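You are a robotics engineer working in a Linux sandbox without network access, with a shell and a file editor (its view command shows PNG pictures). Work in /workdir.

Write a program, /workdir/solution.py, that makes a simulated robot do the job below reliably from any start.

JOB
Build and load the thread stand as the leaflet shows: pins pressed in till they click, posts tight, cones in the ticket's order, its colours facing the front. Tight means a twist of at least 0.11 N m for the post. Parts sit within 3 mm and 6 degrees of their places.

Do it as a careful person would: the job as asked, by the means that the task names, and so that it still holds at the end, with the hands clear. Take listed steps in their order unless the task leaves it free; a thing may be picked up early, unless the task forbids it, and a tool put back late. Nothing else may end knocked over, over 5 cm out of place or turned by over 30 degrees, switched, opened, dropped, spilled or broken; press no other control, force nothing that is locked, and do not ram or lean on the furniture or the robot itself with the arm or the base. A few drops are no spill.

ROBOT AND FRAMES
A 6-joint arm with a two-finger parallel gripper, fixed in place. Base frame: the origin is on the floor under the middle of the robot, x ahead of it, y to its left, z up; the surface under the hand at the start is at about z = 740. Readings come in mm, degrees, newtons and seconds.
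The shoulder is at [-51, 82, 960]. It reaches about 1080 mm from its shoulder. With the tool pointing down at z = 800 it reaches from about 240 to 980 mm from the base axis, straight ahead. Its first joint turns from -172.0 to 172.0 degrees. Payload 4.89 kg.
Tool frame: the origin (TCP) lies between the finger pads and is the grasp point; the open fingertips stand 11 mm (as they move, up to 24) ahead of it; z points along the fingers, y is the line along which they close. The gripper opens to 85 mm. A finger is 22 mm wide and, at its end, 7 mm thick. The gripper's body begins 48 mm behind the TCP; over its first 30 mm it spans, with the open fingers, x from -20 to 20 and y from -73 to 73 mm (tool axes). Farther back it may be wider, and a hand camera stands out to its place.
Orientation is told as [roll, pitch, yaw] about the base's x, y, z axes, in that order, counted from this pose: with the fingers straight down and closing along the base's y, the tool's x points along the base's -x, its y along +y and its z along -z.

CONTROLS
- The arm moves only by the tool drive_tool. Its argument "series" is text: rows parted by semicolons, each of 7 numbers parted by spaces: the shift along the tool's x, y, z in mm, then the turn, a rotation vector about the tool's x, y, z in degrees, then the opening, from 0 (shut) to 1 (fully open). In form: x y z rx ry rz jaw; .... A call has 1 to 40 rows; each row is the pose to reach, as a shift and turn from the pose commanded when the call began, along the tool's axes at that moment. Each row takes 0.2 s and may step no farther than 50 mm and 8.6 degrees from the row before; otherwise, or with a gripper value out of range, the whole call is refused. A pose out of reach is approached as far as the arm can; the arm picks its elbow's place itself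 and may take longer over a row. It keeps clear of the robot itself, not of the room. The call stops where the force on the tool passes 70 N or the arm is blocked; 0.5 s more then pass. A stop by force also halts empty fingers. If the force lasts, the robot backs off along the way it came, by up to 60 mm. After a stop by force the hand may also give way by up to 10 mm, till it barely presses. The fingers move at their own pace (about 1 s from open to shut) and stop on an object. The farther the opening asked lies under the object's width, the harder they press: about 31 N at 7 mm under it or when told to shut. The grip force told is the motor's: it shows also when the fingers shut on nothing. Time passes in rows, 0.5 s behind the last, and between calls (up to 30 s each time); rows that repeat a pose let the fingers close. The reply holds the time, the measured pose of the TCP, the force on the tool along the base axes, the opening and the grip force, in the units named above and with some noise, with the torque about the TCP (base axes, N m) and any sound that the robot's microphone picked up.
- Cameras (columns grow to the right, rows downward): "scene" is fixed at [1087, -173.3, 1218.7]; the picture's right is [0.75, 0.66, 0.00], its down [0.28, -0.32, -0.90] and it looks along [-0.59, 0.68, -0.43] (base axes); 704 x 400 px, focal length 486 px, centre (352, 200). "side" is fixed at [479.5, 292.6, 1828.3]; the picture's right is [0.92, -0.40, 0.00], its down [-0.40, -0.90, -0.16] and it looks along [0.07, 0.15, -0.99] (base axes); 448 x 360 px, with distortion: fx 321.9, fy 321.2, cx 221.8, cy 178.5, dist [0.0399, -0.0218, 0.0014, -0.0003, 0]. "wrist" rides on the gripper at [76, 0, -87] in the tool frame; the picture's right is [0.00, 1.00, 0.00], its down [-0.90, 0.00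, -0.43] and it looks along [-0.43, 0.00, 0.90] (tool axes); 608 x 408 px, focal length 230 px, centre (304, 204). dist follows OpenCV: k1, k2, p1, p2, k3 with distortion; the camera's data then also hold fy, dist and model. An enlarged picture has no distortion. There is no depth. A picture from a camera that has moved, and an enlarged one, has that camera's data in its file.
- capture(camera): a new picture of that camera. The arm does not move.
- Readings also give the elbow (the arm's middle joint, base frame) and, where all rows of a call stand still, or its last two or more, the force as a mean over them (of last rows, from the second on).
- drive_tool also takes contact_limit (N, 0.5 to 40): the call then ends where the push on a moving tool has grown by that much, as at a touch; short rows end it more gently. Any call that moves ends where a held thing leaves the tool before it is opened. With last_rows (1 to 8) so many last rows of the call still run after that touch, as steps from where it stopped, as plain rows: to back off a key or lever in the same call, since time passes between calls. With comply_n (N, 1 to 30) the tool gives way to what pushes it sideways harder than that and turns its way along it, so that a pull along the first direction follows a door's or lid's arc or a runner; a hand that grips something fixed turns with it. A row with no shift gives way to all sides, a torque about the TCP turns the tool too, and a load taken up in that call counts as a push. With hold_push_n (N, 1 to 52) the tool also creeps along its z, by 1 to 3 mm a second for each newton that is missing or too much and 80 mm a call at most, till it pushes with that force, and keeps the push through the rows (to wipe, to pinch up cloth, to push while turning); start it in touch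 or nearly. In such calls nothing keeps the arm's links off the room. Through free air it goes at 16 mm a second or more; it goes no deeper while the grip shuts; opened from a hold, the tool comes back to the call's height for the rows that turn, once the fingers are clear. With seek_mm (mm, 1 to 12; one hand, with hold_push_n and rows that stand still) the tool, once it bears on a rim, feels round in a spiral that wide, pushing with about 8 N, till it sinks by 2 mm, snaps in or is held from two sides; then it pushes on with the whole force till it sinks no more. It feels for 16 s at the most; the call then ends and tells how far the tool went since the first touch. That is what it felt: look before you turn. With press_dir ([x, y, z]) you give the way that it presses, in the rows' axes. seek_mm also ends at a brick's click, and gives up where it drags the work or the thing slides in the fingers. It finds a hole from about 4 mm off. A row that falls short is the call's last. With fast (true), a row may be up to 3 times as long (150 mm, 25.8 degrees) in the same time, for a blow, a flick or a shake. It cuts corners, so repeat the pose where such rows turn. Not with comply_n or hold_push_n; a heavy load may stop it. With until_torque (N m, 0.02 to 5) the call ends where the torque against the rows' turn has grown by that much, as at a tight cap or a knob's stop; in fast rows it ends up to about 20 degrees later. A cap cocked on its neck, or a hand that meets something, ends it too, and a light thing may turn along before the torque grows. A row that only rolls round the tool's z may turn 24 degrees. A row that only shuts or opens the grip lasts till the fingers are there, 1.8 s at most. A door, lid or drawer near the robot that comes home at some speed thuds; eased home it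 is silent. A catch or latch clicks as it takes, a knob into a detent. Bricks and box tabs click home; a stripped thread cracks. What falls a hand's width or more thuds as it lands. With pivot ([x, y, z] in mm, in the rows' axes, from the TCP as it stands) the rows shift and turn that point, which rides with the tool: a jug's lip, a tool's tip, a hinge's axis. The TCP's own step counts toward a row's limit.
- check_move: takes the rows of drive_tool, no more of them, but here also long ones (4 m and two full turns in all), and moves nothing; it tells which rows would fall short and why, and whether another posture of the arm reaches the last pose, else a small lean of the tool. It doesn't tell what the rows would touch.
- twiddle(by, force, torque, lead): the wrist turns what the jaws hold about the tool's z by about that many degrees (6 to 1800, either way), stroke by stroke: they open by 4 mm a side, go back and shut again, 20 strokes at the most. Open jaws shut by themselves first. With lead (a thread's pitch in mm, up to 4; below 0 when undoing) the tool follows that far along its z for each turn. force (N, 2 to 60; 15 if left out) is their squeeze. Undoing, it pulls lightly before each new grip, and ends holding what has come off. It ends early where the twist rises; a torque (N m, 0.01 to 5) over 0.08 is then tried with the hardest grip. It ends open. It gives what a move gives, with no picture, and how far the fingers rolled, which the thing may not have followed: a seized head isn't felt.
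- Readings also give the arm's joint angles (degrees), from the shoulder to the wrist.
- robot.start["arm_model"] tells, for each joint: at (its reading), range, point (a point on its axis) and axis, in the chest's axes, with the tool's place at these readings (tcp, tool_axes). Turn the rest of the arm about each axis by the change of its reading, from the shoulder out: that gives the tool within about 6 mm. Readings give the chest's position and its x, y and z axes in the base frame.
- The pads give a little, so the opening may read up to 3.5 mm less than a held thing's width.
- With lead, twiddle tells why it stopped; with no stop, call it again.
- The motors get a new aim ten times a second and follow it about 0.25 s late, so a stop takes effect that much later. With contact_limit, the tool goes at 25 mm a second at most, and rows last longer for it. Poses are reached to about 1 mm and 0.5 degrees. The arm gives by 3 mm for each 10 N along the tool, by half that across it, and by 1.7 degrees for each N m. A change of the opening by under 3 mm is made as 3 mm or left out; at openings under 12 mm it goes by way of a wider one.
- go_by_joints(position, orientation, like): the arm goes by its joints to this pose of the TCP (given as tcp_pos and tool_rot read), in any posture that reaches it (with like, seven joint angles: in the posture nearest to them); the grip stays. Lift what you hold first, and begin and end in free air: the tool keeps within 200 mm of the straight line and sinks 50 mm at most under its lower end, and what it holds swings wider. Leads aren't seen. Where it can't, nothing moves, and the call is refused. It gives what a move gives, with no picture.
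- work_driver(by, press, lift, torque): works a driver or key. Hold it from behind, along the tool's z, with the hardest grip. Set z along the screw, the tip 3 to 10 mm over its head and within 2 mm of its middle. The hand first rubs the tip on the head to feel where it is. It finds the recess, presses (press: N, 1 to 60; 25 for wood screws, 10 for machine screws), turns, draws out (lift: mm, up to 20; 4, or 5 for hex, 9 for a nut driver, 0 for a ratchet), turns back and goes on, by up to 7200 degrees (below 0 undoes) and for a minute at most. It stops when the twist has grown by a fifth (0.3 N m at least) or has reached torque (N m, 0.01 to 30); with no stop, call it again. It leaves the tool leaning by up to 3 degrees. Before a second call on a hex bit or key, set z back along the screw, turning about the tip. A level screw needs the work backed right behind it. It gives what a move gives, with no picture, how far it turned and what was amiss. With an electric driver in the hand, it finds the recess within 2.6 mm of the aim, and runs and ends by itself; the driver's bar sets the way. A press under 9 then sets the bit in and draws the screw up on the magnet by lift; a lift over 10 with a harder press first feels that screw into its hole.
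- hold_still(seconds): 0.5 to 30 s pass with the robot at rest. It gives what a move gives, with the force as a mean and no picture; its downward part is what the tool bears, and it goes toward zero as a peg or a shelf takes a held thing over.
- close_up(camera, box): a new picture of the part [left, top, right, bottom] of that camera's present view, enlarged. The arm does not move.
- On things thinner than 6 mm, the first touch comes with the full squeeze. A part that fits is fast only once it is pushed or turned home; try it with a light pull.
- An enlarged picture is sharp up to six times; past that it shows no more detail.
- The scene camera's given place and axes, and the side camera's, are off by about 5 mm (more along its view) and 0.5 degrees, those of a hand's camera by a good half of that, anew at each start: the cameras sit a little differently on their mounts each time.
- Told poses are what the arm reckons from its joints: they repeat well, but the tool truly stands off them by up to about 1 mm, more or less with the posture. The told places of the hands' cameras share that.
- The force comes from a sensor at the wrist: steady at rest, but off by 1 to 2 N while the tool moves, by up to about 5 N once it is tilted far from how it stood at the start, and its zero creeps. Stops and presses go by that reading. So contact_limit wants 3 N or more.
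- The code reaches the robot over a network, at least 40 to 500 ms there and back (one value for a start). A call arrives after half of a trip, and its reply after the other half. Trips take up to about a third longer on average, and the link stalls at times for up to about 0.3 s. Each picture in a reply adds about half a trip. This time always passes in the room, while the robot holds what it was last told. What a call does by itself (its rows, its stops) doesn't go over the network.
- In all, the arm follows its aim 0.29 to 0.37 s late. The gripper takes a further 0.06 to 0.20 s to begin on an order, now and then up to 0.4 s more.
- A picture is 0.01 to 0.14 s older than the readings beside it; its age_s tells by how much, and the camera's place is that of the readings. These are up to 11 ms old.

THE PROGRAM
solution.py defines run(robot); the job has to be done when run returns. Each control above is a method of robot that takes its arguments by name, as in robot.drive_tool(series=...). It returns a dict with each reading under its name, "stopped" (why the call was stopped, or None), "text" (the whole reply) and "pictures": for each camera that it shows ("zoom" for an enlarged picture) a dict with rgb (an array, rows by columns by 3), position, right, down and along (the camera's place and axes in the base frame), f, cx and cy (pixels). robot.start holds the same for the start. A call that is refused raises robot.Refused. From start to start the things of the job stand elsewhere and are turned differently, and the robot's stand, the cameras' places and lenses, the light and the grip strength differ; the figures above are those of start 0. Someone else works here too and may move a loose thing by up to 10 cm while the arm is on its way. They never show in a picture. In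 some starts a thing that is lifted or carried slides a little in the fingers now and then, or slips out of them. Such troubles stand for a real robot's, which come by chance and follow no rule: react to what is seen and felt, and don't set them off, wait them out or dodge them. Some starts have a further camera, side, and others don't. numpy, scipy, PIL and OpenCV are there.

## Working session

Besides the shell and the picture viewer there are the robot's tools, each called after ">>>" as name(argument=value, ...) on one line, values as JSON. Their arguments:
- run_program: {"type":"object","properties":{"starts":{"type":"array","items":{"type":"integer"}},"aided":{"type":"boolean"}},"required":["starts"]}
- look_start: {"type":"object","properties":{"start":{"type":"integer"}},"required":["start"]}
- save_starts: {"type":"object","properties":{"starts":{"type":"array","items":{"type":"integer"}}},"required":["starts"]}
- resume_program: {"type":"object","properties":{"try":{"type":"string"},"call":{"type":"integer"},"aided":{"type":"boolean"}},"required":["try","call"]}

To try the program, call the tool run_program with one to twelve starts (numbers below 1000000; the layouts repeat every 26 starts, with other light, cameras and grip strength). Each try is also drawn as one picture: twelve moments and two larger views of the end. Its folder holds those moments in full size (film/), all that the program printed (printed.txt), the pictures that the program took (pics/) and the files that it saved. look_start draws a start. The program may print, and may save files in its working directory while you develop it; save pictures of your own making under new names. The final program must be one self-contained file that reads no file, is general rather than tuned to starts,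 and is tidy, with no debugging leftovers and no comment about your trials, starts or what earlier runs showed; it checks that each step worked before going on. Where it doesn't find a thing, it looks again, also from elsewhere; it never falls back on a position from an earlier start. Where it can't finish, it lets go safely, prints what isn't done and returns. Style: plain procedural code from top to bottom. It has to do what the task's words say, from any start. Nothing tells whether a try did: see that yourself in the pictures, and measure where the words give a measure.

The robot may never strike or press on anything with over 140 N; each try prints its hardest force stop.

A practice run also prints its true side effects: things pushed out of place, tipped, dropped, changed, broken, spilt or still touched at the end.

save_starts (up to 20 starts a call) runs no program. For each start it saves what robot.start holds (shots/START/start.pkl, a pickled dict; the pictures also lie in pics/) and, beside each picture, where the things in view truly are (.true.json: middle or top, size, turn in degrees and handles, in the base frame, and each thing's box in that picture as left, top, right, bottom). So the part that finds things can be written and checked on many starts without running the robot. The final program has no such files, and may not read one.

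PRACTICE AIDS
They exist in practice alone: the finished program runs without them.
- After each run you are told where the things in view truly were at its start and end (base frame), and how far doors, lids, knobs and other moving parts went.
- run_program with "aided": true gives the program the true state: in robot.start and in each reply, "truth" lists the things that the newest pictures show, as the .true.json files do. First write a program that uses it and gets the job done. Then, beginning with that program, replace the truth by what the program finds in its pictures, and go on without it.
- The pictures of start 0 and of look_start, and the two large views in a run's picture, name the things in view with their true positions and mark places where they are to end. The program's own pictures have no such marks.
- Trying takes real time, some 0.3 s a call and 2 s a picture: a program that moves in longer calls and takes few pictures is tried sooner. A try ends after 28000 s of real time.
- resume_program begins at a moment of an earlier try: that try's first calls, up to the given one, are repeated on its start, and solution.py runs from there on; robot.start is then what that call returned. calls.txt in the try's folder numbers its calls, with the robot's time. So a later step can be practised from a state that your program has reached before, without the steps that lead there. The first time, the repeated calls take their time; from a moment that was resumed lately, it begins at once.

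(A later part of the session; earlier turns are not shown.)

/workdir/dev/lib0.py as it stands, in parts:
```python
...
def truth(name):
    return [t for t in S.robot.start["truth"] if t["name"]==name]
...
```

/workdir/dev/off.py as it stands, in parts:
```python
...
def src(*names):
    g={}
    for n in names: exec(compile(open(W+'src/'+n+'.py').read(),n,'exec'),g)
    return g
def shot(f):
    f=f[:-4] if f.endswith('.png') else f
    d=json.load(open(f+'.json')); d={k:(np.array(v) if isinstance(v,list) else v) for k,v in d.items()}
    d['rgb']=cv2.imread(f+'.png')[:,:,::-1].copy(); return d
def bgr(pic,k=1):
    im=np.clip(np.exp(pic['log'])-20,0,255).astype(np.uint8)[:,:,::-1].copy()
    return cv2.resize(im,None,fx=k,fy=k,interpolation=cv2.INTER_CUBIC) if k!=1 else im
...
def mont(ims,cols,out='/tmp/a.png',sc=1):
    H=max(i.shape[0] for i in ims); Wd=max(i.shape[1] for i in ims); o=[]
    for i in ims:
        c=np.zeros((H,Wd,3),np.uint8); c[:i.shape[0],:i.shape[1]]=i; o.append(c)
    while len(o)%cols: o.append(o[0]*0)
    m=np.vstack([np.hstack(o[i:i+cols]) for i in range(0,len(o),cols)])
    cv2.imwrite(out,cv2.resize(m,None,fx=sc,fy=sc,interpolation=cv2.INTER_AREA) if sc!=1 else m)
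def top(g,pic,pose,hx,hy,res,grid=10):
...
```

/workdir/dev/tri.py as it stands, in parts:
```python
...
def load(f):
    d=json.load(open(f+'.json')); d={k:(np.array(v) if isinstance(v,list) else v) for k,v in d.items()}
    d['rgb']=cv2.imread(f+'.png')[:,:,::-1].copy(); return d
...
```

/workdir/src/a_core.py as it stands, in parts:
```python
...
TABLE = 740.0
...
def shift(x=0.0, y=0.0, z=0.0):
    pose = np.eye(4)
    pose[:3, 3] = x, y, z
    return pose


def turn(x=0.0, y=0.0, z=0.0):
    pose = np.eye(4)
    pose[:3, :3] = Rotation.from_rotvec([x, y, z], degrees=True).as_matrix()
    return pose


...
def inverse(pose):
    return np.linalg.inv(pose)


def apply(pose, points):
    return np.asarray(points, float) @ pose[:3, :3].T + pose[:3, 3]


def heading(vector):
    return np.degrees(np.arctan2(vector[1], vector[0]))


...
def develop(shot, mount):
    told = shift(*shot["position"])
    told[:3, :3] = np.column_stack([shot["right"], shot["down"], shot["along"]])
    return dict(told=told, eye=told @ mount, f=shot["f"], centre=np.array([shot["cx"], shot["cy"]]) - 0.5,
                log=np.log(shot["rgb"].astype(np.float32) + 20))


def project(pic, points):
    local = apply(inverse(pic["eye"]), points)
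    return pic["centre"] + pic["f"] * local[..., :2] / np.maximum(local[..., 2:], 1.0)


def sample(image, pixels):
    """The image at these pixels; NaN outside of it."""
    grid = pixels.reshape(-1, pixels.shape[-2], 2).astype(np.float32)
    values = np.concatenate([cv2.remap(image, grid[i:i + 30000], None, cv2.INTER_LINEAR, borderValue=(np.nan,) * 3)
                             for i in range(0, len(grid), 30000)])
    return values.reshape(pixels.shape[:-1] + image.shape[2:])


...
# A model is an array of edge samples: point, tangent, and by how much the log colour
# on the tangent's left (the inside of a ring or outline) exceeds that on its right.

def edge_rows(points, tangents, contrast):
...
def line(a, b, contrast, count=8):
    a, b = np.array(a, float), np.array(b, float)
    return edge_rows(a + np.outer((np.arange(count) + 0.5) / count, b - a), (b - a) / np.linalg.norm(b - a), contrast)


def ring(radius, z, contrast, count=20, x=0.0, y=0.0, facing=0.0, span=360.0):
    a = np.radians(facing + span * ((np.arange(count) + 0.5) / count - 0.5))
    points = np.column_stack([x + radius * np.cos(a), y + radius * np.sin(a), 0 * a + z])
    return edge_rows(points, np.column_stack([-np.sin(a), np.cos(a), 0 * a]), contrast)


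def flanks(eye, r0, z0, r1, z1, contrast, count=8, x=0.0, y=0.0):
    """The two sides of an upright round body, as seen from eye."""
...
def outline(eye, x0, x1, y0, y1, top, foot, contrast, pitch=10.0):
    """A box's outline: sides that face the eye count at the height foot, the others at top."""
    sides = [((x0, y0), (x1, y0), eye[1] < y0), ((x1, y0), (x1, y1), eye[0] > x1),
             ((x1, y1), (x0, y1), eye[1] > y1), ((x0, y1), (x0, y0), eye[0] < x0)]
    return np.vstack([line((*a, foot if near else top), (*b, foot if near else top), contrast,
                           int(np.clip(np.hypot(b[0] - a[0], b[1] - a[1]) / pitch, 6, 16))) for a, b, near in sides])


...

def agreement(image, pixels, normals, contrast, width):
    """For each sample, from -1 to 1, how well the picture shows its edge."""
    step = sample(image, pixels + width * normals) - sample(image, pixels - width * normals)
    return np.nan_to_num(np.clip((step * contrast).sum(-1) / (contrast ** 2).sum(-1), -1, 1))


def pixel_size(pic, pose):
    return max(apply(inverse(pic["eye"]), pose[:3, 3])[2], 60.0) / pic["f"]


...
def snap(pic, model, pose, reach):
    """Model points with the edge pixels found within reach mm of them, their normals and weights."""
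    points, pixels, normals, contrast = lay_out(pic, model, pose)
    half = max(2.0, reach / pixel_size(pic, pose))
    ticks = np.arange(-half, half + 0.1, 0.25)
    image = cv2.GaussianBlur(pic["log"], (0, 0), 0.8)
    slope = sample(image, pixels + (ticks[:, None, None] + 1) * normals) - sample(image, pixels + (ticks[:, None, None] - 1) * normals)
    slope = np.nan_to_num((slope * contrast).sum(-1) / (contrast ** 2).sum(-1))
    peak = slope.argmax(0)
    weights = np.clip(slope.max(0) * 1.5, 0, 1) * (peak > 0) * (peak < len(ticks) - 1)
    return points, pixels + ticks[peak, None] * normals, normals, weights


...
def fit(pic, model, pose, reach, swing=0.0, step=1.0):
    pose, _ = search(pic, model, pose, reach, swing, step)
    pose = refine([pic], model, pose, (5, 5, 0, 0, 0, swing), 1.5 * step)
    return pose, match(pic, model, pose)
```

View /tmp/a.png

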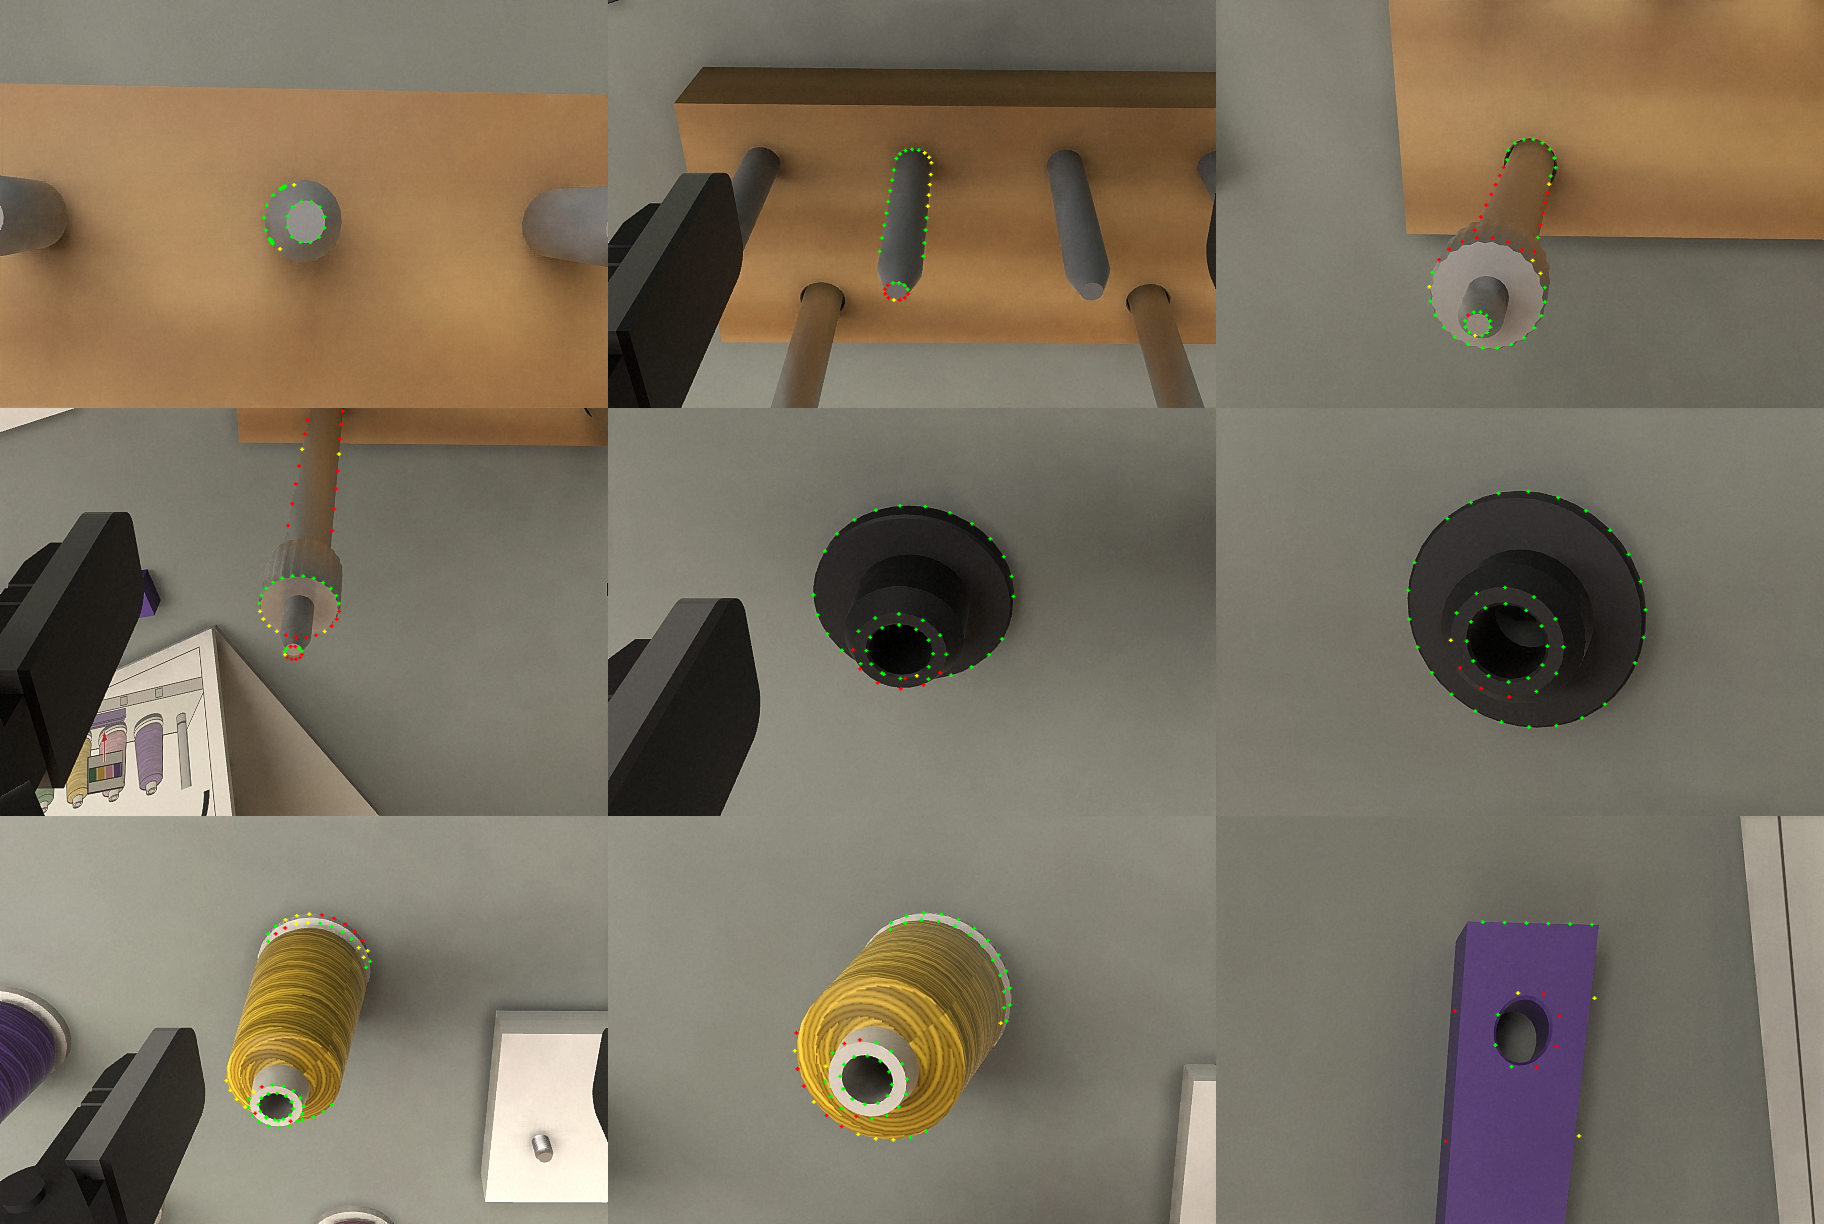

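```bash
cd /workdir && cat > /tmp/t3.py <<'EOF'
import sys; sys.path.insert(0,'/workdir/dev')
from off import *
g=src('a_core','b_models'); globals().update({k:v for k,v in g.items() if not k.startswith('__')})
M,B=pickle.load(open('dev/cal0.pkl','rb'))
L=lambda n,r='005',k='zoom': develop(shot(f'runs/{r}_start0/pics/{n:03d}_{k}'),M)
T=pickle.load(open('runs/011_start0/truth.pkl','rb'))
t=[t for t in T if 'ticket' in t['name']][0]; print(t)
K=shift(*t['centre'][:2],740)@turn(z=t['yaw'])
p=L(24,'004'); print(apply(inverse(K),p['eye'][:3,3]))
q=L(13,'011','wrist'); print(apply(inverse(K),q['eye'][:3,3]))
a=[top(g,p,K@shift(z=8),50,30,.2,5),top(g,p,K@shift(z=20),50,30,.2,5),top(g,p,K@shift(0,-1,30)@turn(x=90),50,30,.2,5),top(g,q,K@shift(z=8),50,30,.2,5)]
sc=develop(shot('runs/011_start0/pics/000_scene'),np.eye(4))
a+=[bgr(sc)[60:360,420:704].repeat(1,0),top(g,L(11,'011','wrist'),B@shift(0,250,-20),300,180,1.2,50), top(g,L(8,'011','wrist'),B@shift(0,250,-20),300,180,1.2,50)]
mont(a,4)
import glob; print(glob.glob('runs/00[24]_start0/pics/*png'))
EOF
python3 /tmp/t3.py
```

```text
{'name': 'colour ticket', 'centre': [527.0, 311.0, 772.0], 'size': [60.0, 2.0, 48.0], 'yaw': -66.0, 'tilt': 0, 'foot_top_z': [748.0, 796.0]}
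[  -0.27799178 -138.5754178   221.52590394]
[-90.04047436  14.42494259 409.12697592]
['runs/002_start0/pics/004_zoom.png', 'runs/002_start0/pics/008_zoom.png', 'runs/002_start0/pics/000_scene.png', 'runs/002_start0/pics/005_zoom.png', 'runs/002_start0/pics/007_zoom.png', 'runs/002_start0/pics/009_zoom.png', 'runs/002_start0/pics/000_wrist.png', 'runs/002_start0/pics/001_zoom.png', 'runs/002_start0/pics/006_zoom.png', 'runs/002_start0/pics/003_zoom.png', 'runs/002_start0/pics/002_zoom.png', 'runs/002_start0/pics/000_side.png', 'runs/004_start0/pics/009_scene.png', 'runs/004_start0/pics/008_zoom.png', 'runs/004_start0/pics/000_scene.png', 'runs/004_start0/pics/018_zoom.png', 'runs/004_start0/pics/005_wrist.png', 'runs/004_start0/pics/012_zoom.png', 'runs/004_start0/pics/007_zoom.png', 'runs/004_start0/pics/013_wrist.png', 'runs/004_start0/pics/000_wrist.png', 'runs/004_start0/pics/019_wrist.png', 'runs/004_start0/pics/002_wrist.png', 'runs/004_start0/pics/016_zoom.png', 'runs/004_start0/pics/023_wrist.png', 'runs/004_start0/pics/006_zoom.png', 'runs/004_start0/pics/024_zoom.png', 'runs/004_start0/pics/010_zoom.png', 'runs/004_start0/pics/000_side.png']
```

View /tmp/a.png

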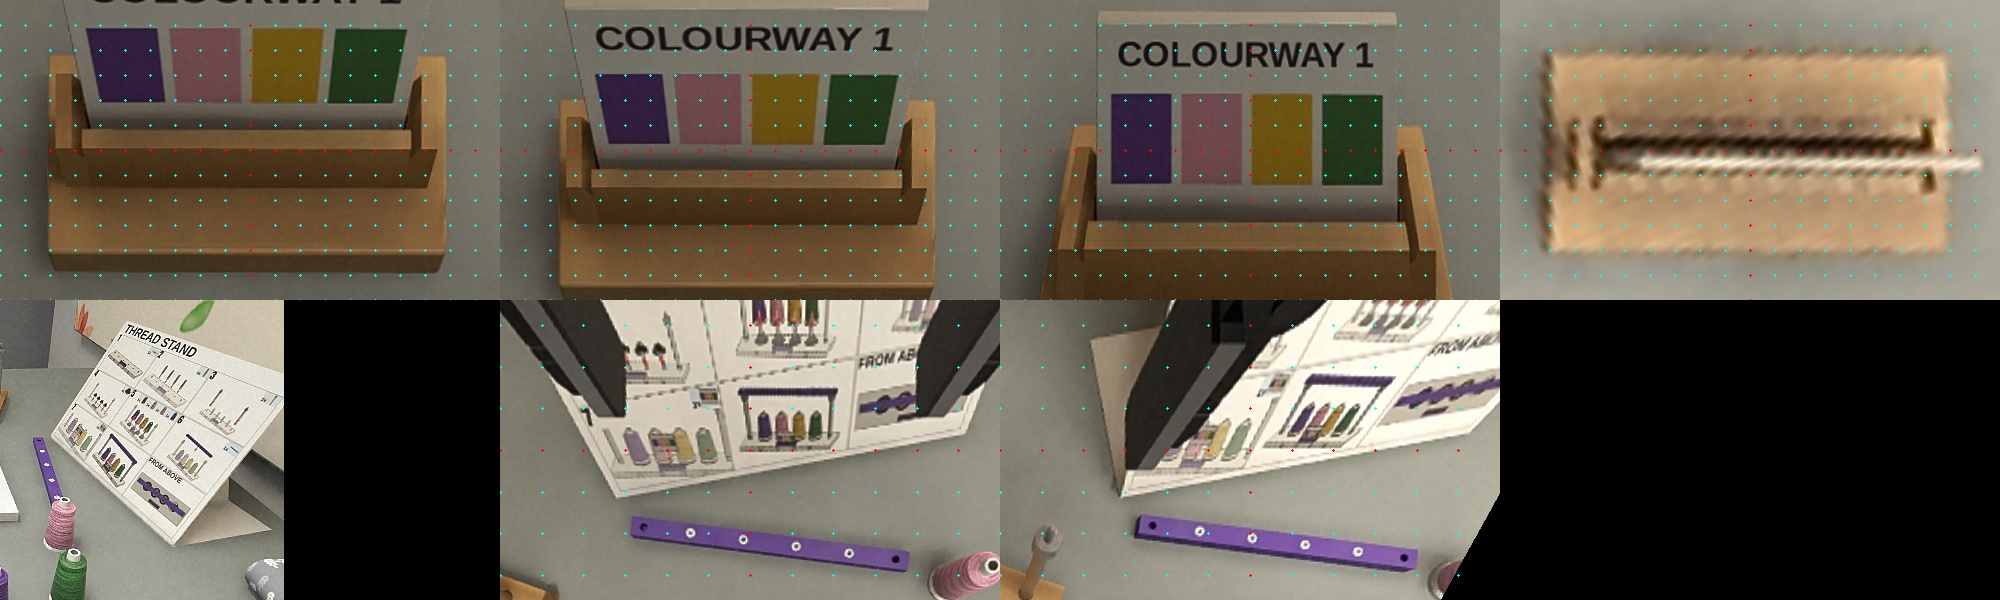

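```bash
cd /workdir && cat > /tmp/t4.py <<'EOF'
import sys; sys.path.insert(0,'/workdir/dev')
from off import *
g=src('a_core','b_models'); globals().update({k:v for k,v in g.items() if not k.startswith('__')})
M,B=pickle.load(open('dev/cal0.pkl','rb'))
sc=develop(shot('runs/011_start0/pics/000_scene'),np.eye(4))
a,b=apply(B,[[-160,195,-20],[262,275,-20]]); print(np.linalg.norm(a-b))
Lf=shift(*(a+b)/2)@turn(z=heading(b-a))
def hit(px,x):
    e=inverse(Lf)@sc['eye']; d=e[:3,:3]@np.r_[(np.array(px)-sc['centre'])/sc['f'],1]; return e[:3,3]+d*(x-e[0,3])/d[0]
print(hit((545,82),-215),hit((471,195),-215),hit((595,305),215),hit((704,124),215))
def hand(w):
    a=np.arctan2(37,44)-np.arcsin((w/2-5.7)/np.hypot(37,44))
    c,s=np.cos(a),np.sin(a)
    F=np.array([w/2+7.5,-77.5+37*s+44*c]); D=np.array([30.6+31.5*c+6.1*s,-83.5+31.5*s-6.1*c]); K=F+[18,-6.5]
    return [(F+[-3.7,41],F+[-3.7,10],3.7,11),(F+[1,22],F,5,11),(F,K,6,13.5),(K,D,6,10),(D,np.array([30.6,-83.5]),6,10),(F,np.array([13.2,-77.5]),6,19.5),(np.array([0,-138.]),np.array([0,-100.]),38,38)]
ims=[]
for n in (6,7,8,10,12,16,18):
    ims.append(cv2.imread(f'runs/004_start0/pics/{n:03d}_zoom.png'))
mont(ims,4,sc=.6)
print(open('runs/004_start0/calls.txt').read()[:1800]); print(open('runs/004_start0/printed.txt').read()[:1500])
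EOF
python3 /tmp/t4.py | cut -c1-260
```

```text
429.516006686596
[-215.          153.02646453  256.13990488] [-215.            6.42709392    3.2417652 ] [215.          -5.56684986  11.53835721] [215.          94.66478966 290.77410199]
1 3.2 s drive_tool
2 3.4 s capture
3 5.4 s drive_tool
4 5.6 s capture
5 5.9 s close_up
6 6.2 s close_up
7 6.5 s close_up
8 7.0 s capture
9 7.3 s close_up
10 10.8 s drive_tool
11 11.0 s close_up
12 11.4 s capture
13 15.1 s drive_tool
14 15.3 s close_up
15 18.9 s drive_tool
16 19.1 s close_up
17 19.4 s capture
18 22.8 s drive_tool
19 24.6 s drive_tool
20 24.9 s capture
21 25.2 s close_up

dict_keys(['position', 'right', 'down', 'along', 'f', 'cx', 'cy', 'age_s', 'rgb'])
 {'clock': 3.2, 'tcp_pos': [620.6, 545.2, 1054.6], 'tool_rot': [0.1, -0.1, 40.1], 'force': [0.2, -0.2, -0.3], 'torque': [0.01, 0.04, 0.02], 'grip_width': 85.1, 'grasp_force': 0.0, 'stopped': None} [] ['mean force: [0.44, -0.06, 0.22]', "joints allow a turn abo
clock: 3.2
tcp_pos: [620.6, 545.2, 1054.6]
tool_rot: [0.1, -0.1, 40.1]
force: [0.2, -0.2, -0.3]
mean force: [0.44, -0.06, 0.22]
torque: [0.01, 0.04, 0.02]
grip_width: 85.1
grasp_force: 0.0
joint angles: [34.3, 40.9, 0.0, 46.9, 87.8, 89.9, -5.8]
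elbow: [286.0, 163.0, 1280.9]
joints allow a turn about the tool's z of: [180.0, -170.0]
chest position: [-0.1, -0.2, 960.0]
chest axes: [[1.0, 0.0, 0.0], [0.0, 1.0, 0.0], [0.0, 0.0, 1.0]]
 {'clock': 5.4, 'tcp_pos': [621.0, 545.4, 935.0], 'tool_rot': [0.1, -0.1, 40.1], 'force': [0.7, -0.3, 0.3], 'torque': [0.05, 0.1, 0.02], 'grip_width': 85.1, 'grasp_force': 0.1, 'stopped': None} [] ['mean force: [0.74, 0.13, -0.3]', "joints allow a turn about t
{'position': array([ 561.8,  496.5, 1021.8]), 'right': array([-0.6441,  0.765 ,  0.0013]), 'down': array([0.6902, 0.5804, 0.4322]), 'along': array([ 0.3298,  0.2792, -0.9017]), 'f': 688.8, 'cx': 599.0, 'cy': 425.6, 'age_s': 0.036}
 {'clock': 10.8, 'tcp_pos': [620.9, 545.4, 935.0], 'tool_rot': [0.1, -0.1, 40.1], 'force': [0.9, 0.0, 0.2], 'torque': [0.0, 0.13, 0.03], 'grip_width': 0.0, 'gra
```

View /tmp/a.png

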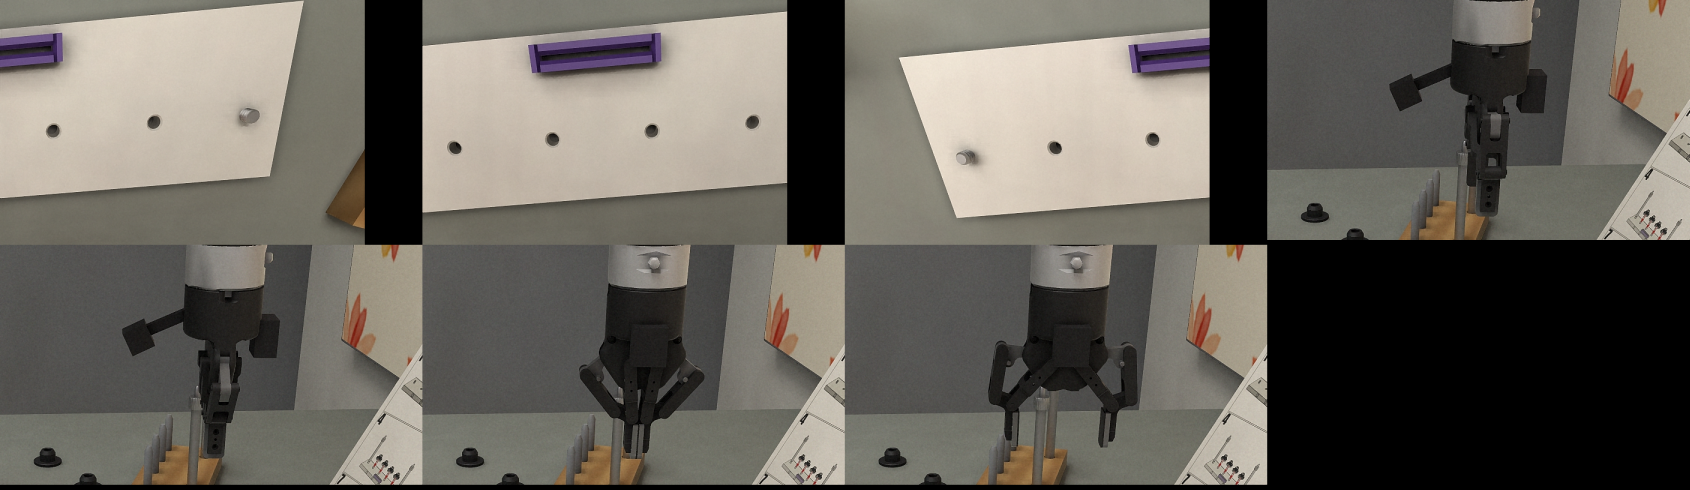

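```bash
cd /workdir && cat > /tmp/t5.py <<'EOF'
import sys; sys.path.insert(0,'/workdir/dev')
from off import *
g=src('a_core','b_models'); globals().update({k:v for k,v in g.items() if not k.startswith('__')})
def beads(a, b, radius):
    count = 1 + int(np.ceil(np.linalg.norm(np.subtract(b, a)) / radius))
    return [(*p, radius) for p in np.linspace(a, b, count)]
def hand(w):
    a=np.arctan2(37,44)-np.arcsin((w/2-5.7)/np.hypot(37,44))
    c,s=np.cos(a),np.sin(a)
    F=np.array([w/2+7.5,-77.5+37*s+44*c]); D=np.array([30.6+31.5*c+6.1*s,-83.5+31.5*s-6.1*c]); K=F+[18,-6.5]
    links=[(F+[-3.7,41],F+[-3.7,10],3.7,11),(F+[1,36],F,4,8),(F,K,6,13.5),(K,D,6,10),(D,(30.6,-83.5),6,10),(F,(13.2,-77.5),6,19.5)]
    o=[]
    for p,q,r,half in links:
        for x in {r-half,0,half-r}:
            for side in (-1,1): o+=beads((x,side*p[0],p[1]),(x,side*q[0],q[1]),r)
    o+=beads((0,0,-105),(0,0,-240),39)+beads((0,-22,-83),(0,22,-83),21)+beads((84,0,-98),(38,0,-122),17)+beads((-42,0,-92),(-42,0,-108),21)
    return np.array(o)
import re
print([ (m) for m in re.findall(r"'tcp_pos': (\[.*?\]), 'tool_rot': (\[.*?\]).*?'grip_width': ([\d.]+)",open('runs/004_start0/printed.txt').read())])
ims=[]
for n,yaw,w in ((12,40,0),(16,130,0),(18,130,85)):
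    p=develop(shot(f'runs/004_start0/pics/{n:03d}_zoom'),np.eye(4))
    T=shift(621,545.4,935)@turn(z=yaw)@turn(y=180)
    im=bgr(p,2); im=(255*(im/255)**.6).astype(np.uint8)
    H=hand(w); P=apply(T,H[:,:3]); px=project(p,P)
    for q,r,Q in zip(px,H[:,3],P):
        cv2.circle(im,tuple(int(v) for v in q*2),int(2*r/pixel_size(p,shift(*Q))),(0,255,0),1)
    ims.append(im[:,330:1050])
mont(ims,3,sc=.8); print(len(H))
EOF
python3 /tmp/t5.py | cut -c1-600
```

```text
[('[620.6, 545.2, 1054.6]', '[0.1, -0.1, 40.1]', '85.1'), ('[621.0, 545.4, 935.0]', '[0.1, -0.1, 40.1]', '85.1'), ('[620.9, 545.4, 935.0]', '[0.1, -0.1, 40.1]', '0.0'), ('[620.9, 545.5, 934.9]', '[0.0, -0.2, -50.0]', '0.0'), ('[620.9, 545.5, 934.9]', '[0.0, -0.2, -50.0]', '84.7'), ('[472.2, 286.4, 972.5]', '[-0.2, 0.0, 24.0]', '84.7'), ('[471.9, 285.7, 872.0]', '[-0.2, -0.1, 23.9]', '84.7')]
340
```

View /tmp/a.png

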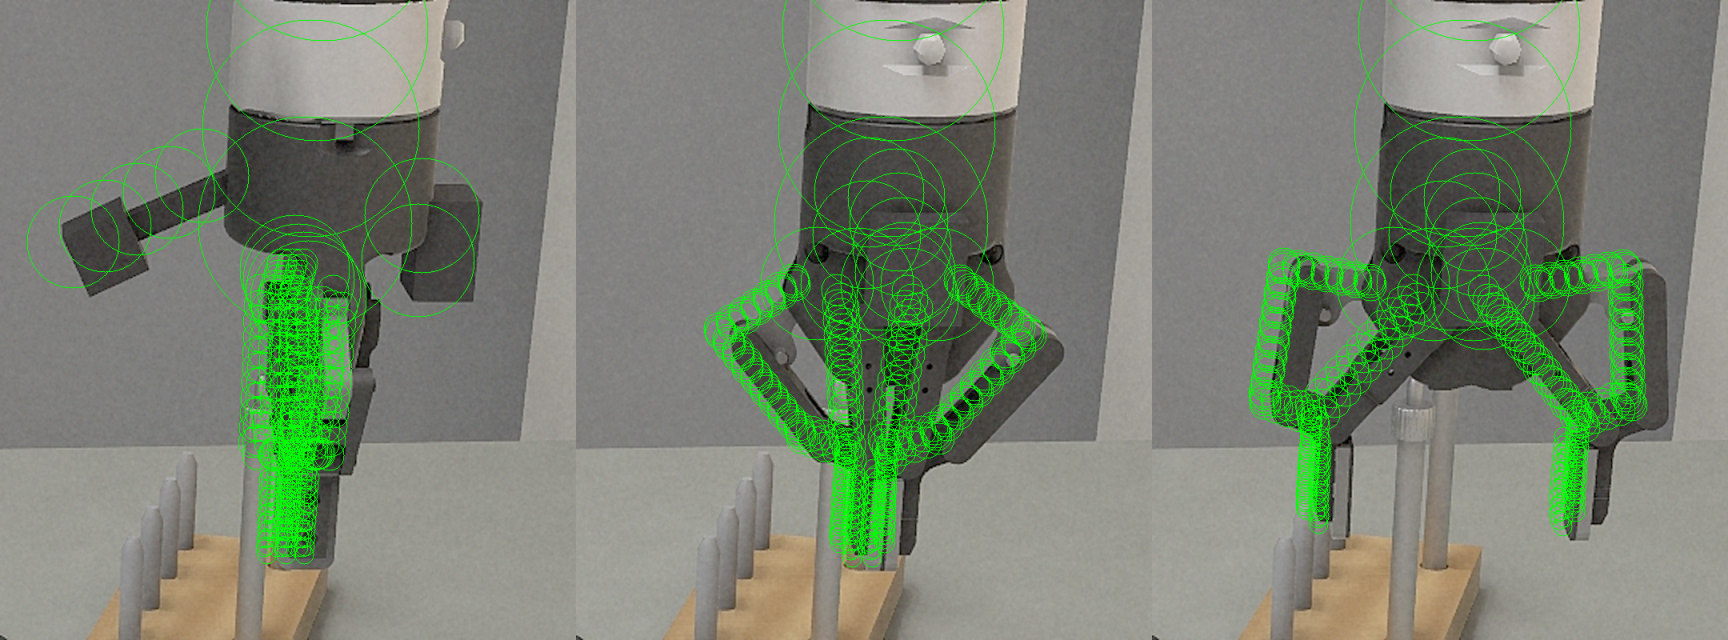

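```bash
cd /workdir && python3 - <<'EOF'
s=open('src/a_core.py').read()
s=s.replace('''def agreement(image, pixels, normals, contrast, width):
    """For each sample, from -1 to 1, how well the picture shows its edge."""
    step = sample(image, pixels + width * normals) - sample(image, pixels - width * normals)
    return np.nan_to_num(np.clip((step * contrast).sum(-1) / (contrast ** 2).sum(-1), -1, 1))
''','''def strength(image, pixels, normals, contrast, width):
    """The colour step across each edge sample, as a share of the step expected."""
    step = np.nan_to_num(sample(image, pixels + width * normals) - sample(image, pixels - width * normals))
    size = (contrast ** 2).sum(-1)
    return np.where(size > 0, (step * contrast).sum(-1) / np.maximum(size, 1e-9), np.linalg.norm(step, axis=-1) / 0.2)


def agreement(image, pixels, normals, contrast, width):
    return np.clip(strength(image, pixels, normals, contrast, width), -1, 1)
''')
s=s.replace('''    slope = sample(image, pixels + (ticks[:, None, None] + 1) * normals) - sample(image, pixels + (ticks[:, None, None] - 1) * normals)
    slope = np.nan_to_num((slope * contrast).sum(-1) / (contrast ** 2).sum(-1))
''','''    slope = strength(image, pixels + ticks[:, None, None] * normals, normals, contrast, 1.0)
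''')
s=s.replace('''on the tangent's left (the inside of a ring or outline) exceeds that on its right.''','''on the tangent's left (the inside of a ring or outline) exceeds that on its right.
# A contrast of zero stands for an edge of either sense, as on shiny metal.''')
open('src/a_core.py','w').write(s)
EOF
cat > src/b_models.py <<'EOF'
# ---------------------------------------------------------------- the things of the job
# A thing's origin is the middle of its foot, its -y side is its front. The base's origin
# lies on its top, amid the holes.

BRIGHT = np.array([0.2, 0.2, 0.2])
WOOD = np.array([0.25, 0.05, -0.15])
PURPLE = np.array([-0.15, -0.35, 0.05])
STEEL = np.array([-0.15, 0.0, 0.2])
EITHER = np.zeros(3)

BASE_HEIGHT = 20.0
HOLES = (-93.0, -31.0, 31.0, 93.0)
STUDS = (-148.0, 148.0)
SLOT = -46.0
HOLDER_PINS = [shift(x, -30, 14) for x in (75, 25, -25, -75)]
HOLDER_POSTS = [shift(x, 30, 4) for x in (60, -60)]
LEAFLET_LEAN = 30.0


def hole_edges(eye):
    return ring(3.9, -0.8, -1.5 * BRIGHT, 16)


def base_edges(eye):
    return np.vstack([outline(eye, -170, 170, -58, 40, 0, 0, BRIGHT),
                      outline(eye, -35.6, 35.6, SLOT - 7, SLOT + 7, 14, 0, 2 * PURPLE - BRIGHT)])


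def holder_edges(eye):
    return outline(eye, -100, 100, -52, 52, 26, 26, WOOD)


def stand_edges(eye):
    return outline(eye, -40, 40, -20, 20, 8, 8, WOOD, 6)


def leaflet_edges(eye):
    up = np.array([0, np.sin(np.radians(LEAFLET_LEAN)), np.cos(np.radians(LEAFLET_LEAN))])
    left, right = np.array([-215, 0, 1.0]), np.array([215, 0, 1.0])
    return np.vstack([line(left, right, BRIGHT, 24), line(right, right + 120 * up, BRIGHT), line(left + 120 * up, left, BRIGHT)])


def pin_edges(eye):
    return np.vstack([ring(3, 69, EITHER, 10), flanks(eye, 6, 14, 6, 58, STEEL), ring(6, 12, STEEL, 8, facing=heading(eye), span=170)])


def post_edges(eye):
    return np.vstack([ring(2.2, 165, EITHER, 10), ring(10.8, 149, EITHER, 20), flanks(eye, 7, 30, 7, 120, EITHER)])


def seat_edges(eye):
    return np.vstack([ring(22, 0, -BRIGHT, 12, facing=heading(eye), span=170), ring(22, 4, -BRIGHT, 12, facing=heading(eye) + 180, span=170),
                      ring(6.8, 22, -0.3 * BRIGHT, 8)])


def cone_edges(eye):
    return np.vstack([ring(5, 85, -2 * BRIGHT, 12), ring(8, 85, BRIGHT, 12), flanks(eye, 22, 6, 17.7, 70, EITHER, 6)])


def rail_edges(eye):
    return np.vstack([outline(eye, -163, 163, -11, 11, 12, 0, PURPLE)] + [ring(5.5, 12.5, BRIGHT - PURPLE, 8, x) for x in HOLES])


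# ---------------------------------------------------------------- the hand's shape

def beads(a, b, radius):
    """Spheres (x, y, z, radius) that fill a rod from a to b."""
    count = 1 + int(np.ceil(np.linalg.norm(np.subtract(b, a)) / radius / 1.3))
    return [(*point, radius) for point in np.linspace(a, b, count)]


def finger_beads(opening):
    angle = np.arctan2(37, 44) - np.arcsin((opening / 2 - 5.7) / np.hypot(37, 44))
    c, s = np.cos(angle), np.sin(angle)
    knuckle = np.array([opening / 2 + 7.5, -77 + 37 * s + 44 * c])
    elbow = np.array([30.6 + 31.5 * c + 6.1 * s, -83 + 31.5 * s - 6.1 * c])
    heel = knuckle + [18, -6.5]
    links = [(knuckle + [-3.7, 41], knuckle + [-3.7, 10], 3.7, 11), (knuckle + [1, 36], knuckle, 4, 8), (knuckle, heel, 6, 13.5),
             (heel, elbow, 6, 10), (elbow, (30.6, -83), 6, 10), (knuckle, (13.2, -77), 6, 19.5)]
    return np.array([bead for a, b, radius, half in links for x in (radius - half, half - radius) for side in (-1, 1)
                     for bead in beads((x, side * a[0], a[1]), (x, side * b[0], b[1]), radius)])


BODY_BEADS = np.array(beads((0, 0, -112), (0, 0, -190), 39) + beads((0, 0, -210), (0, 0, -250), 55)
                      + beads((0, -22, -85), (0, 22, -85), 21) + beads((0, -10, -66), (0, 10, -66), 18)
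                      + beads((84, 0, -98), (38, 0, -122), 18) + beads((-42, 0, -92), (-42, 0, -108), 21))


def hand_beads(opening):
    return np.vstack([finger_beads(opening), BODY_BEADS])
EOF
cat > src/c_detect.py <<'EOF'
# ---------------------------------------------------------------- finding things in wide pictures

CELL = 2.0
CAMERA = shift(76, 0, -87) @ turn(y=-25.47) @ turn(z=90)


def cover_hand(pic, opening):
    """Notes which pixels show the room and not the hand."""
    clear = np.ones(pic["log"].shape[:2], np.uint8)
    for bead in np.vstack([finger_beads(opening), [(0, 0, -66, 20), (0, -15, -66, 20), (0, 15, -66, 20)]]):
        local = apply(inverse(CAMERA), bead[:3])
        if local[2] > 20:
            middle = pic["centre"] + pic["f"] * local[:2] / local[2]
            size = pic["f"] * (bead[3] + 2) * np.linalg.norm(local) / local[2] ** 2
            cv2.circle(clear, tuple(int(v) for v in middle), int(size), 0, -1)
    pic["clear"] = clear.astype(np.float32)


def in_view(pic, points):
    """Whether the picture shows these places well: steeply from above and not behind the hand."""
    away = points - pic["eye"][:3, 3]
    steep = np.linalg.norm(away[..., :2], axis=-1) < -1.2 * away[..., 2]
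    return steep & (sample(pic["clear"], project(pic, points)) > 0.99)


def plan_view(pic, z):
    """The picture laid flat on the level z: each cell's place, colour against the table's, and validity."""
    ticks = np.arange(-1.2, 1.2, CELL / (pic["eye"][2, 3] - TABLE)) * (pic["eye"][2, 3] - TABLE)
    x, y = np.meshgrid(ticks + pic["eye"][0, 3], ticks + pic["eye"][1, 3])
    places = np.dstack([x, y, 0 * x + z])
    valid = in_view(pic, places)
    colours = np.nan_to_num(sample(pic["log"], project(pic, places)))
    if "table" not in pic:
        shown = colours[valid]
        pic["table"] = np.median(shown[shown.mean(1) < np.percentile(shown.mean(1), 70)], axis=0)
    return places, (colours - pic["table"]) * valid[..., None], valid


def is_white(tint):
    return (tint.min(-1) > 0.25) & (np.ptp(tint, axis=-1) < 0.3)


def is_wood(tint):
    return (tint[..., 0] - tint[..., 1] > 0.15) & (tint[..., 1] - tint[..., 2] > 0.1) & (tint[..., 1] - tint[..., 2] < 0.62)


def is_purple(tint):
    return (tint[..., 2] - tint[..., 1] > 0.28) & (tint[..., 0] - tint[..., 1] > 0.08)


def is_black(tint):
    return (tint.max(-1) < -0.3) & (np.ptp(tint, axis=-1) < 0.25)


def peaks(scores, least, spacing):
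    """Rows and columns of the local maxima over least, best first."""
    scores, found = scores.copy(), []
    while scores.max() > least and len(found) < 8:
        row, column = np.unravel_index(scores.argmax(), scores.shape)
        found.append((row, column))
        cv2.circle(scores, (int(column), int(row)), int(spacing / CELL), -1.0, -1)
    return found


def disc_mean(image, outer, inner=-1.0):
    ticks = np.arange(-int(outer / CELL) - 1, int(outer / CELL) + 2) * CELL
    radius = np.hypot(*np.meshgrid(ticks, ticks))
    kernel = ((radius <= outer) & (radius > inner)).astype(np.float32)
    return cv2.filter2D(image.astype(np.float32), -1, kernel / kernel.sum())


def find_boxes(pic, colour, z, length, width, least):
    """Rough poses of rectangles of this colour and size on the level z."""
    places, tint, _ = plan_view(pic, z)
    mask = colour(tint).astype(np.float32)
    size = len(mask)
    inner = (int(length / CELL) | 1, int(width / CELL) | 1)
    outer = (inner[0] + 8, inner[1] + 8)
    rim = np.prod(outer) / np.prod(inner)
    best, angles = np.zeros_like(mask), np.zeros_like(mask)
    for angle in np.arange(0, 180, 3.0 if length > 300 else 6.0):
        rotation = cv2.getRotationMatrix2D((size / 2, size / 2), angle, 1)
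        turned = cv2.warpAffine(mask, rotation, (size, size))
        within = cv2.blur(turned, inner)
        scores = within - (rim * cv2.blur(turned, outer) - within) / (rim - 1)
        scores = cv2.warpAffine(scores, rotation, (size, size), flags=cv2.WARP_INVERSE_MAP | cv2.INTER_LINEAR)
        angles[scores > best] = angle
        best = np.maximum(best, scores)
    return [shift(*places[cell][:2], TABLE) @ turn(z=angles[cell]) for cell in peaks(best, least, length / 2)]


def find_bases(pic):
    return [shift(z=BASE_HEIGHT) @ pose @ turn(z=way) @ shift(y=9)
            for pose in find_boxes(pic, is_white, TABLE + BASE_HEIGHT, 340, 98, 0.45) for way in (0, 180)]


def find_holders(pic):
    return find_boxes(pic, is_wood, TABLE + 26, 200, 104, 0.45)


def find_stands(pic):
    return find_boxes(pic, is_wood, TABLE + 8, 80, 40, 0.35)


def find_rails(pic):
    return find_boxes(pic, is_purple, TABLE + 9, 326, 24, 0.45)


def find_seats(pic):
    places, tint, _ = plan_view(pic, TABLE + 4)
    black = is_black(tint)
    return [shift(*places[cell][:2], TABLE) for cell in peaks(disc_mean(black, 21) - disc_mean(black, 32, 25), 0.5, 35)]


def find_cones(pic):
    places, tint, _ = plan_view(pic, TABLE + 85)
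    light = tint.min(-1)
    tube = disc_mean(light, 8, 5)
    scores = np.minimum(tube - disc_mean(light, 3), tube - disc_mean(light, 15, 10)) * (disc_mean(np.ptp(tint, axis=-1), 17, 10) > 0.15)
    return [shift(*places[cell][:2], TABLE) for cell in peaks(scores, 0.15, 35)]


# kind: how many there are, rough finder, edge model, search swing in degrees, least match
KINDS = {"base": (1, find_bases, base_edges, 3, 0.55),
         "holder": (1, find_holders, holder_edges, 5, 0.5),
         "stand": (1, find_stands, stand_edges, 8, 0.5),
         "rail": (1, find_rails, rail_edges, 3, 0.5),
         "seat": (4, find_seats, seat_edges, 0, 0.55),
         "cone": (4, find_cones, cone_edges, 0, 0.55)}


def detect(pic, kind):
    """(match, pose) of the things of this kind that the picture shows."""
    _, finder, model, swing, least = KINDS[kind]
    fits = [fit(pic, model, pose, 10 if swing else 6, swing, 2.0) for pose in finder(pic)]
    return [(score, pose) for pose, score in fits if score > least*0.5]
EOF
cat > /tmp/t6.py <<'EOF'
import sys,time; sys.path.insert(0,'/workdir/dev')
from off import *
g=src('a_core','b_models','c_detect'); globals().update({k:v for k,v in g.items() if not k.startswith('__')})
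names={'seat':'cone seat','cone':'embroidery cone','rail':'guide rail','stand':'colour ticket'}
out=[]
for s in map(int,sys.argv[1:]):
    T=pickle.load(open(f'runs/011_start{s}/truth.pkl','rb'))
    pics=[develop(shot(f),np.eye(4)) for f in sorted(glob.glob(f'runs/011_start{s}/pics/*wrist.png'))]
    t0=time.time()
    for p in pics: cover_hand(p,85)
    for k in KINDS:
        D=[(sc,P,i) for i,p in enumerate(pics) for sc,P in detect(p,k)]
        if k in names: tr=[np.array(t['centre'][:2]) for t in T if t['name']==names[k]]
        elif k=='holder': tr=[np.mean([t['centre'][:2] for t in T if t['name']=='post'],0)/2+np.mean([t['centre'][:2] for t in T if t['name']=='spool pin'],0)/2]
        else: tr=[max(D,key=lambda d:d[0])[1][:2,3]]
        good=[[ (round(d[0],2),np.linalg.norm(d[1][:2,3]-t)) for d in D if np.linalg.norm(d[1][:2,3]-t)<8] for t in tr]
        bad=[(round(float(d[0]),2),d[2]) for d in D if min(np.linalg.norm(d[1][:2,3]-t) for t in tr)>=8]
        out.append(f"{k}:"+",".join(f"{len(x)}/{max(x)[0]:.2f}/{max(x)[1]:.1f}" if x else "NONE" for x in good)+(f" BAD{sorted(bad)[::-1][:2]}" if bad else ""))
    print(s,round(time.time()-t0),' '.join(out)); out=[]
EOF
python3 /tmp/t6.py 0 1 2 3 4 5 > /tmp/o1 & python3 /tmp/t6.py 7 9 10 12 14 15 >/tmp/o2; wait; cat /tmp/o1 /tmp/o2
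```

```text
0 9 base:7/0.99/0.0 BAD[(0.65, 4), (0.62, 1)] holder:4/0.88/2.0 BAD[(0.54, 4), (0.43, 5)] stand:4/0.78/3.0 BAD[(0.52, 0), (0.5, 0)] rail:3/0.95/3.2 BAD[(0.48, 7), (0.42, 7)] seat:6/1.00/5.6,5/1.00/4.4,7/1.00/3.2,6/1.00/5.8 cone:3/1.00/1.7,2/0.82/1.8,4/1.00/3.1,3/1.00/1.3 BAD[(0.39, 4), (0.39, 4)]
1 9 base:5/0.97/0.0 BAD[(0.65, 4), (0.57, 5)] holder:4/0.76/1.0 BAD[(0.6, 4), (0.43, 5)] stand:5/0.75/1.8 BAD[(0.51, 1), (0.49, 4)] rail:4/0.95/4.8 BAD[(0.56, 3), (0.37, 7)] seat:2/1.00/2.2,4/1.00/4.7,3/1.00/3.2,7/1.00/4.3 cone:2/1.00/6.1,3/0.95/4.5,5/1.00/5.3,2/1.00/1.5 BAD[(0.38, 1), (0.37, 7)]
2 10 base:5/0.95/0.0 BAD[(0.64, 4), (0.59, 5)] holder:3/0.79/6.0 BAD[(0.38, 1)] stand:4/0.79/5.7 BAD[(0.6, 5), (0.58, 1)] rail:4/0.95/7.2 BAD[(0.29, 7)] seat:6/1.00/6.8,3/1.00/5.3,6/1.00/7.6,6/1.00/6.8 BAD[(0.38, 3), (0.36, 1)] cone:3/1.00/5.2,3/0.96/5.0,2/0.99/5.6,2/1.00/5.0 BAD[(0.43, 4), (0.34, 4)]
3 9 base:3/0.99/0.0 BAD[(0.62, 5), (0.59, 4)] holder:5/0.85/5.0 stand:4/0.81/5.7 BAD[(0.58, 0), (0.49, 0)] rail:3/0.98/6.4 BAD[(0.64, 3), (0.38, 1)] seat:6/1.00/7.1,4/1.00/6.6,7/1.00/6.7,4/1.00/4.7 BAD[(1.0, 7), (0.38, 4)] cone:3/1.00/6.2,1/0.77/4.5,4/1.00/5.7,2/1.00/4.5 BAD[(0.57, 5), (0.45, 7)]
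4 8 base:3/0.92/0.0 BAD[(0.65, 4), (0.58, 5)] holder:5/0.80/5.7 stand:4/0.77/6.2 BAD[(0.58, 0), (0.58, 0)] rail:2/0.86/6.0 BAD[(0.93, 7), (0.56, 3)] seat:4/1.00/5.6,3/1.00/6.3,4/1.00/7.8,5/1.00/6.8 BAD[(1.0, 5), (1.0, 4)] cone:3/1.00/6.1,3/0.89/5.1,3/1.00/6.9,1/0.90/5.6 BAD[(0.37, 3), (0.28, 4)]
5 8 base:4/0.92/0.0 BAD[(0.69, 7), (0.66, 4)] holder:4/0.79/1.9 BAD[(0.44, 4), (0.32, 5)] stand:4/0.78/5.3 BAD[(0.51, 0), (0.46, 1)] rail:3/0.90/6.0 BAD[(0.61, 3), (0.31, 3)] seat:3/1.00/3.2,4/1.00/5.2,5/1.00/5.1,4/1.00/4.2 BAD[(0.52, 4), (0.37, 3)] cone:2/1.00/0.1,4/0.93/0.2,4/1.00/1.1,2/0.98/2.4 BAD[(0.42, 4), (0.42, 3)]
7 9 base:5/0.98/5.5 BAD[(0.63, 5), (0.62, 2)] holder:4/0.86/5.9 BAD[(0.54, 5), (0.47, 4)] stand:4/0.83/4.8 BAD[(0.77, 1), (0.69, 2)] rail:5/0.95/2.3 BAD[(0.49, 3), (0.38, 3)] seat:2/1.00/4.7,6/1.00/7.5,3/1.00/6.7,5/1.00/6.8 BAD[(1.0, 2), (1.0, 2)] cone:2/1.00/6.4,1/0.78/2.6,4/1.00/6.8,3/1.00/5.1 BAD[(1.0, 4), (1.0, 1)]
9 8 base:6/0.94/0.8 BAD[(0.66, 4), (0.61, 1)] holder:4/0.82/0.5 stand:6/0.79/1.7 BAD[(0.45, 4), (0.44, 5)] rail:4/0.95/1.2 BAD[(0.37, 3), (0.27, 7)] seat:1/0.88/1.2,4/1.00/2.5,6/1.00/1.7,5/1.00/1.8 BAD[(0.48, 4), (0.34, 3)] cone:4/1.00/1.5,3/0.94/1.1,4/1.00/0.4,4/1.00/1.2 BAD[(0.53, 0), (0.51, 1)]
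10 7 base:7/0.93/0.0 BAD[(0.65, 4), (0.6, 2)] holder:2/0.84/1.5 BAD[(0.41, 4)] stand:8/0.79/2.1 BAD[(0.47, 2), (0.46, 2)] rail:4/0.94/1.6 seat:1/0.97/0.6,2/1.00/1.5,2/1.00/1.5,4/1.00/3.1 cone:4/1.00/2.7,5/0.89/2.8,4/0.99/2.4,5/1.00/3.2 BAD[(0.45, 3), (0.39, 1)]
12 8 base:5/0.95/0.0 BAD[(0.54, 4), (0.48, 0)] holder:6/0.77/5.5 stand:3/0.78/6.3 BAD[(0.48, 3), (0.46, 4)] rail:4/0.94/4.8 BAD[(0.45, 3), (0.37, 3)] seat:4/1.00/3.8,3/0.99/2.0,4/1.00/6.3,3/1.00/1.1 BAD[(1.0, 6), (1.0, 5)] cone:2/1.00/4.8,2/0.93/3.0,4/1.00/2.4,3/1.00/1.3 BAD[(0.44, 3), (0.43, 3)]
14 9 base:6/0.97/5.2 BAD[(0.6, 1), (0.58, 2)] holder:5/0.73/4.6 BAD[(0.61, 0)] stand:6/0.78/2.9 BAD[(0.51, 1), (0.45, 5)] rail:4/0.93/5.5 BAD[(0.95, 7), (0.28, 7)] seat:2/1.00/7.7,3/1.00/4.3,2/1.00/6.9,4/1.00/6.8 BAD[(1.0, 5), (1.0, 1)] cone:3/1.00/6.1,3/0.94/6.4,5/1.00/3.6,2/1.00/4.7 BAD[(0.53, 3), (0.5, 3)]
15 10 base:6/1.00/0.0 BAD[(0.62, 4), (0.6, 5)] holder:4/0.84/1.4 BAD[(0.42, 5), (0.4, 0)] stand:5/0.88/1.9 BAD[(0.59, 0), (0.57, 0)] rail:4/0.99/1.4 BAD[(0.63, 3), (0.34, 3)] seat:2/1.00/1.0,4/1.00/1.1,6/1.00/1.2,5/1.00/1.7 BAD[(0.5, 4)] cone:3/1.00/0.7,3/0.89/0.0,4/1.00/1.3,2/1.00/1.7 BAD[(0.48, 3), (0.46, 4)]
```

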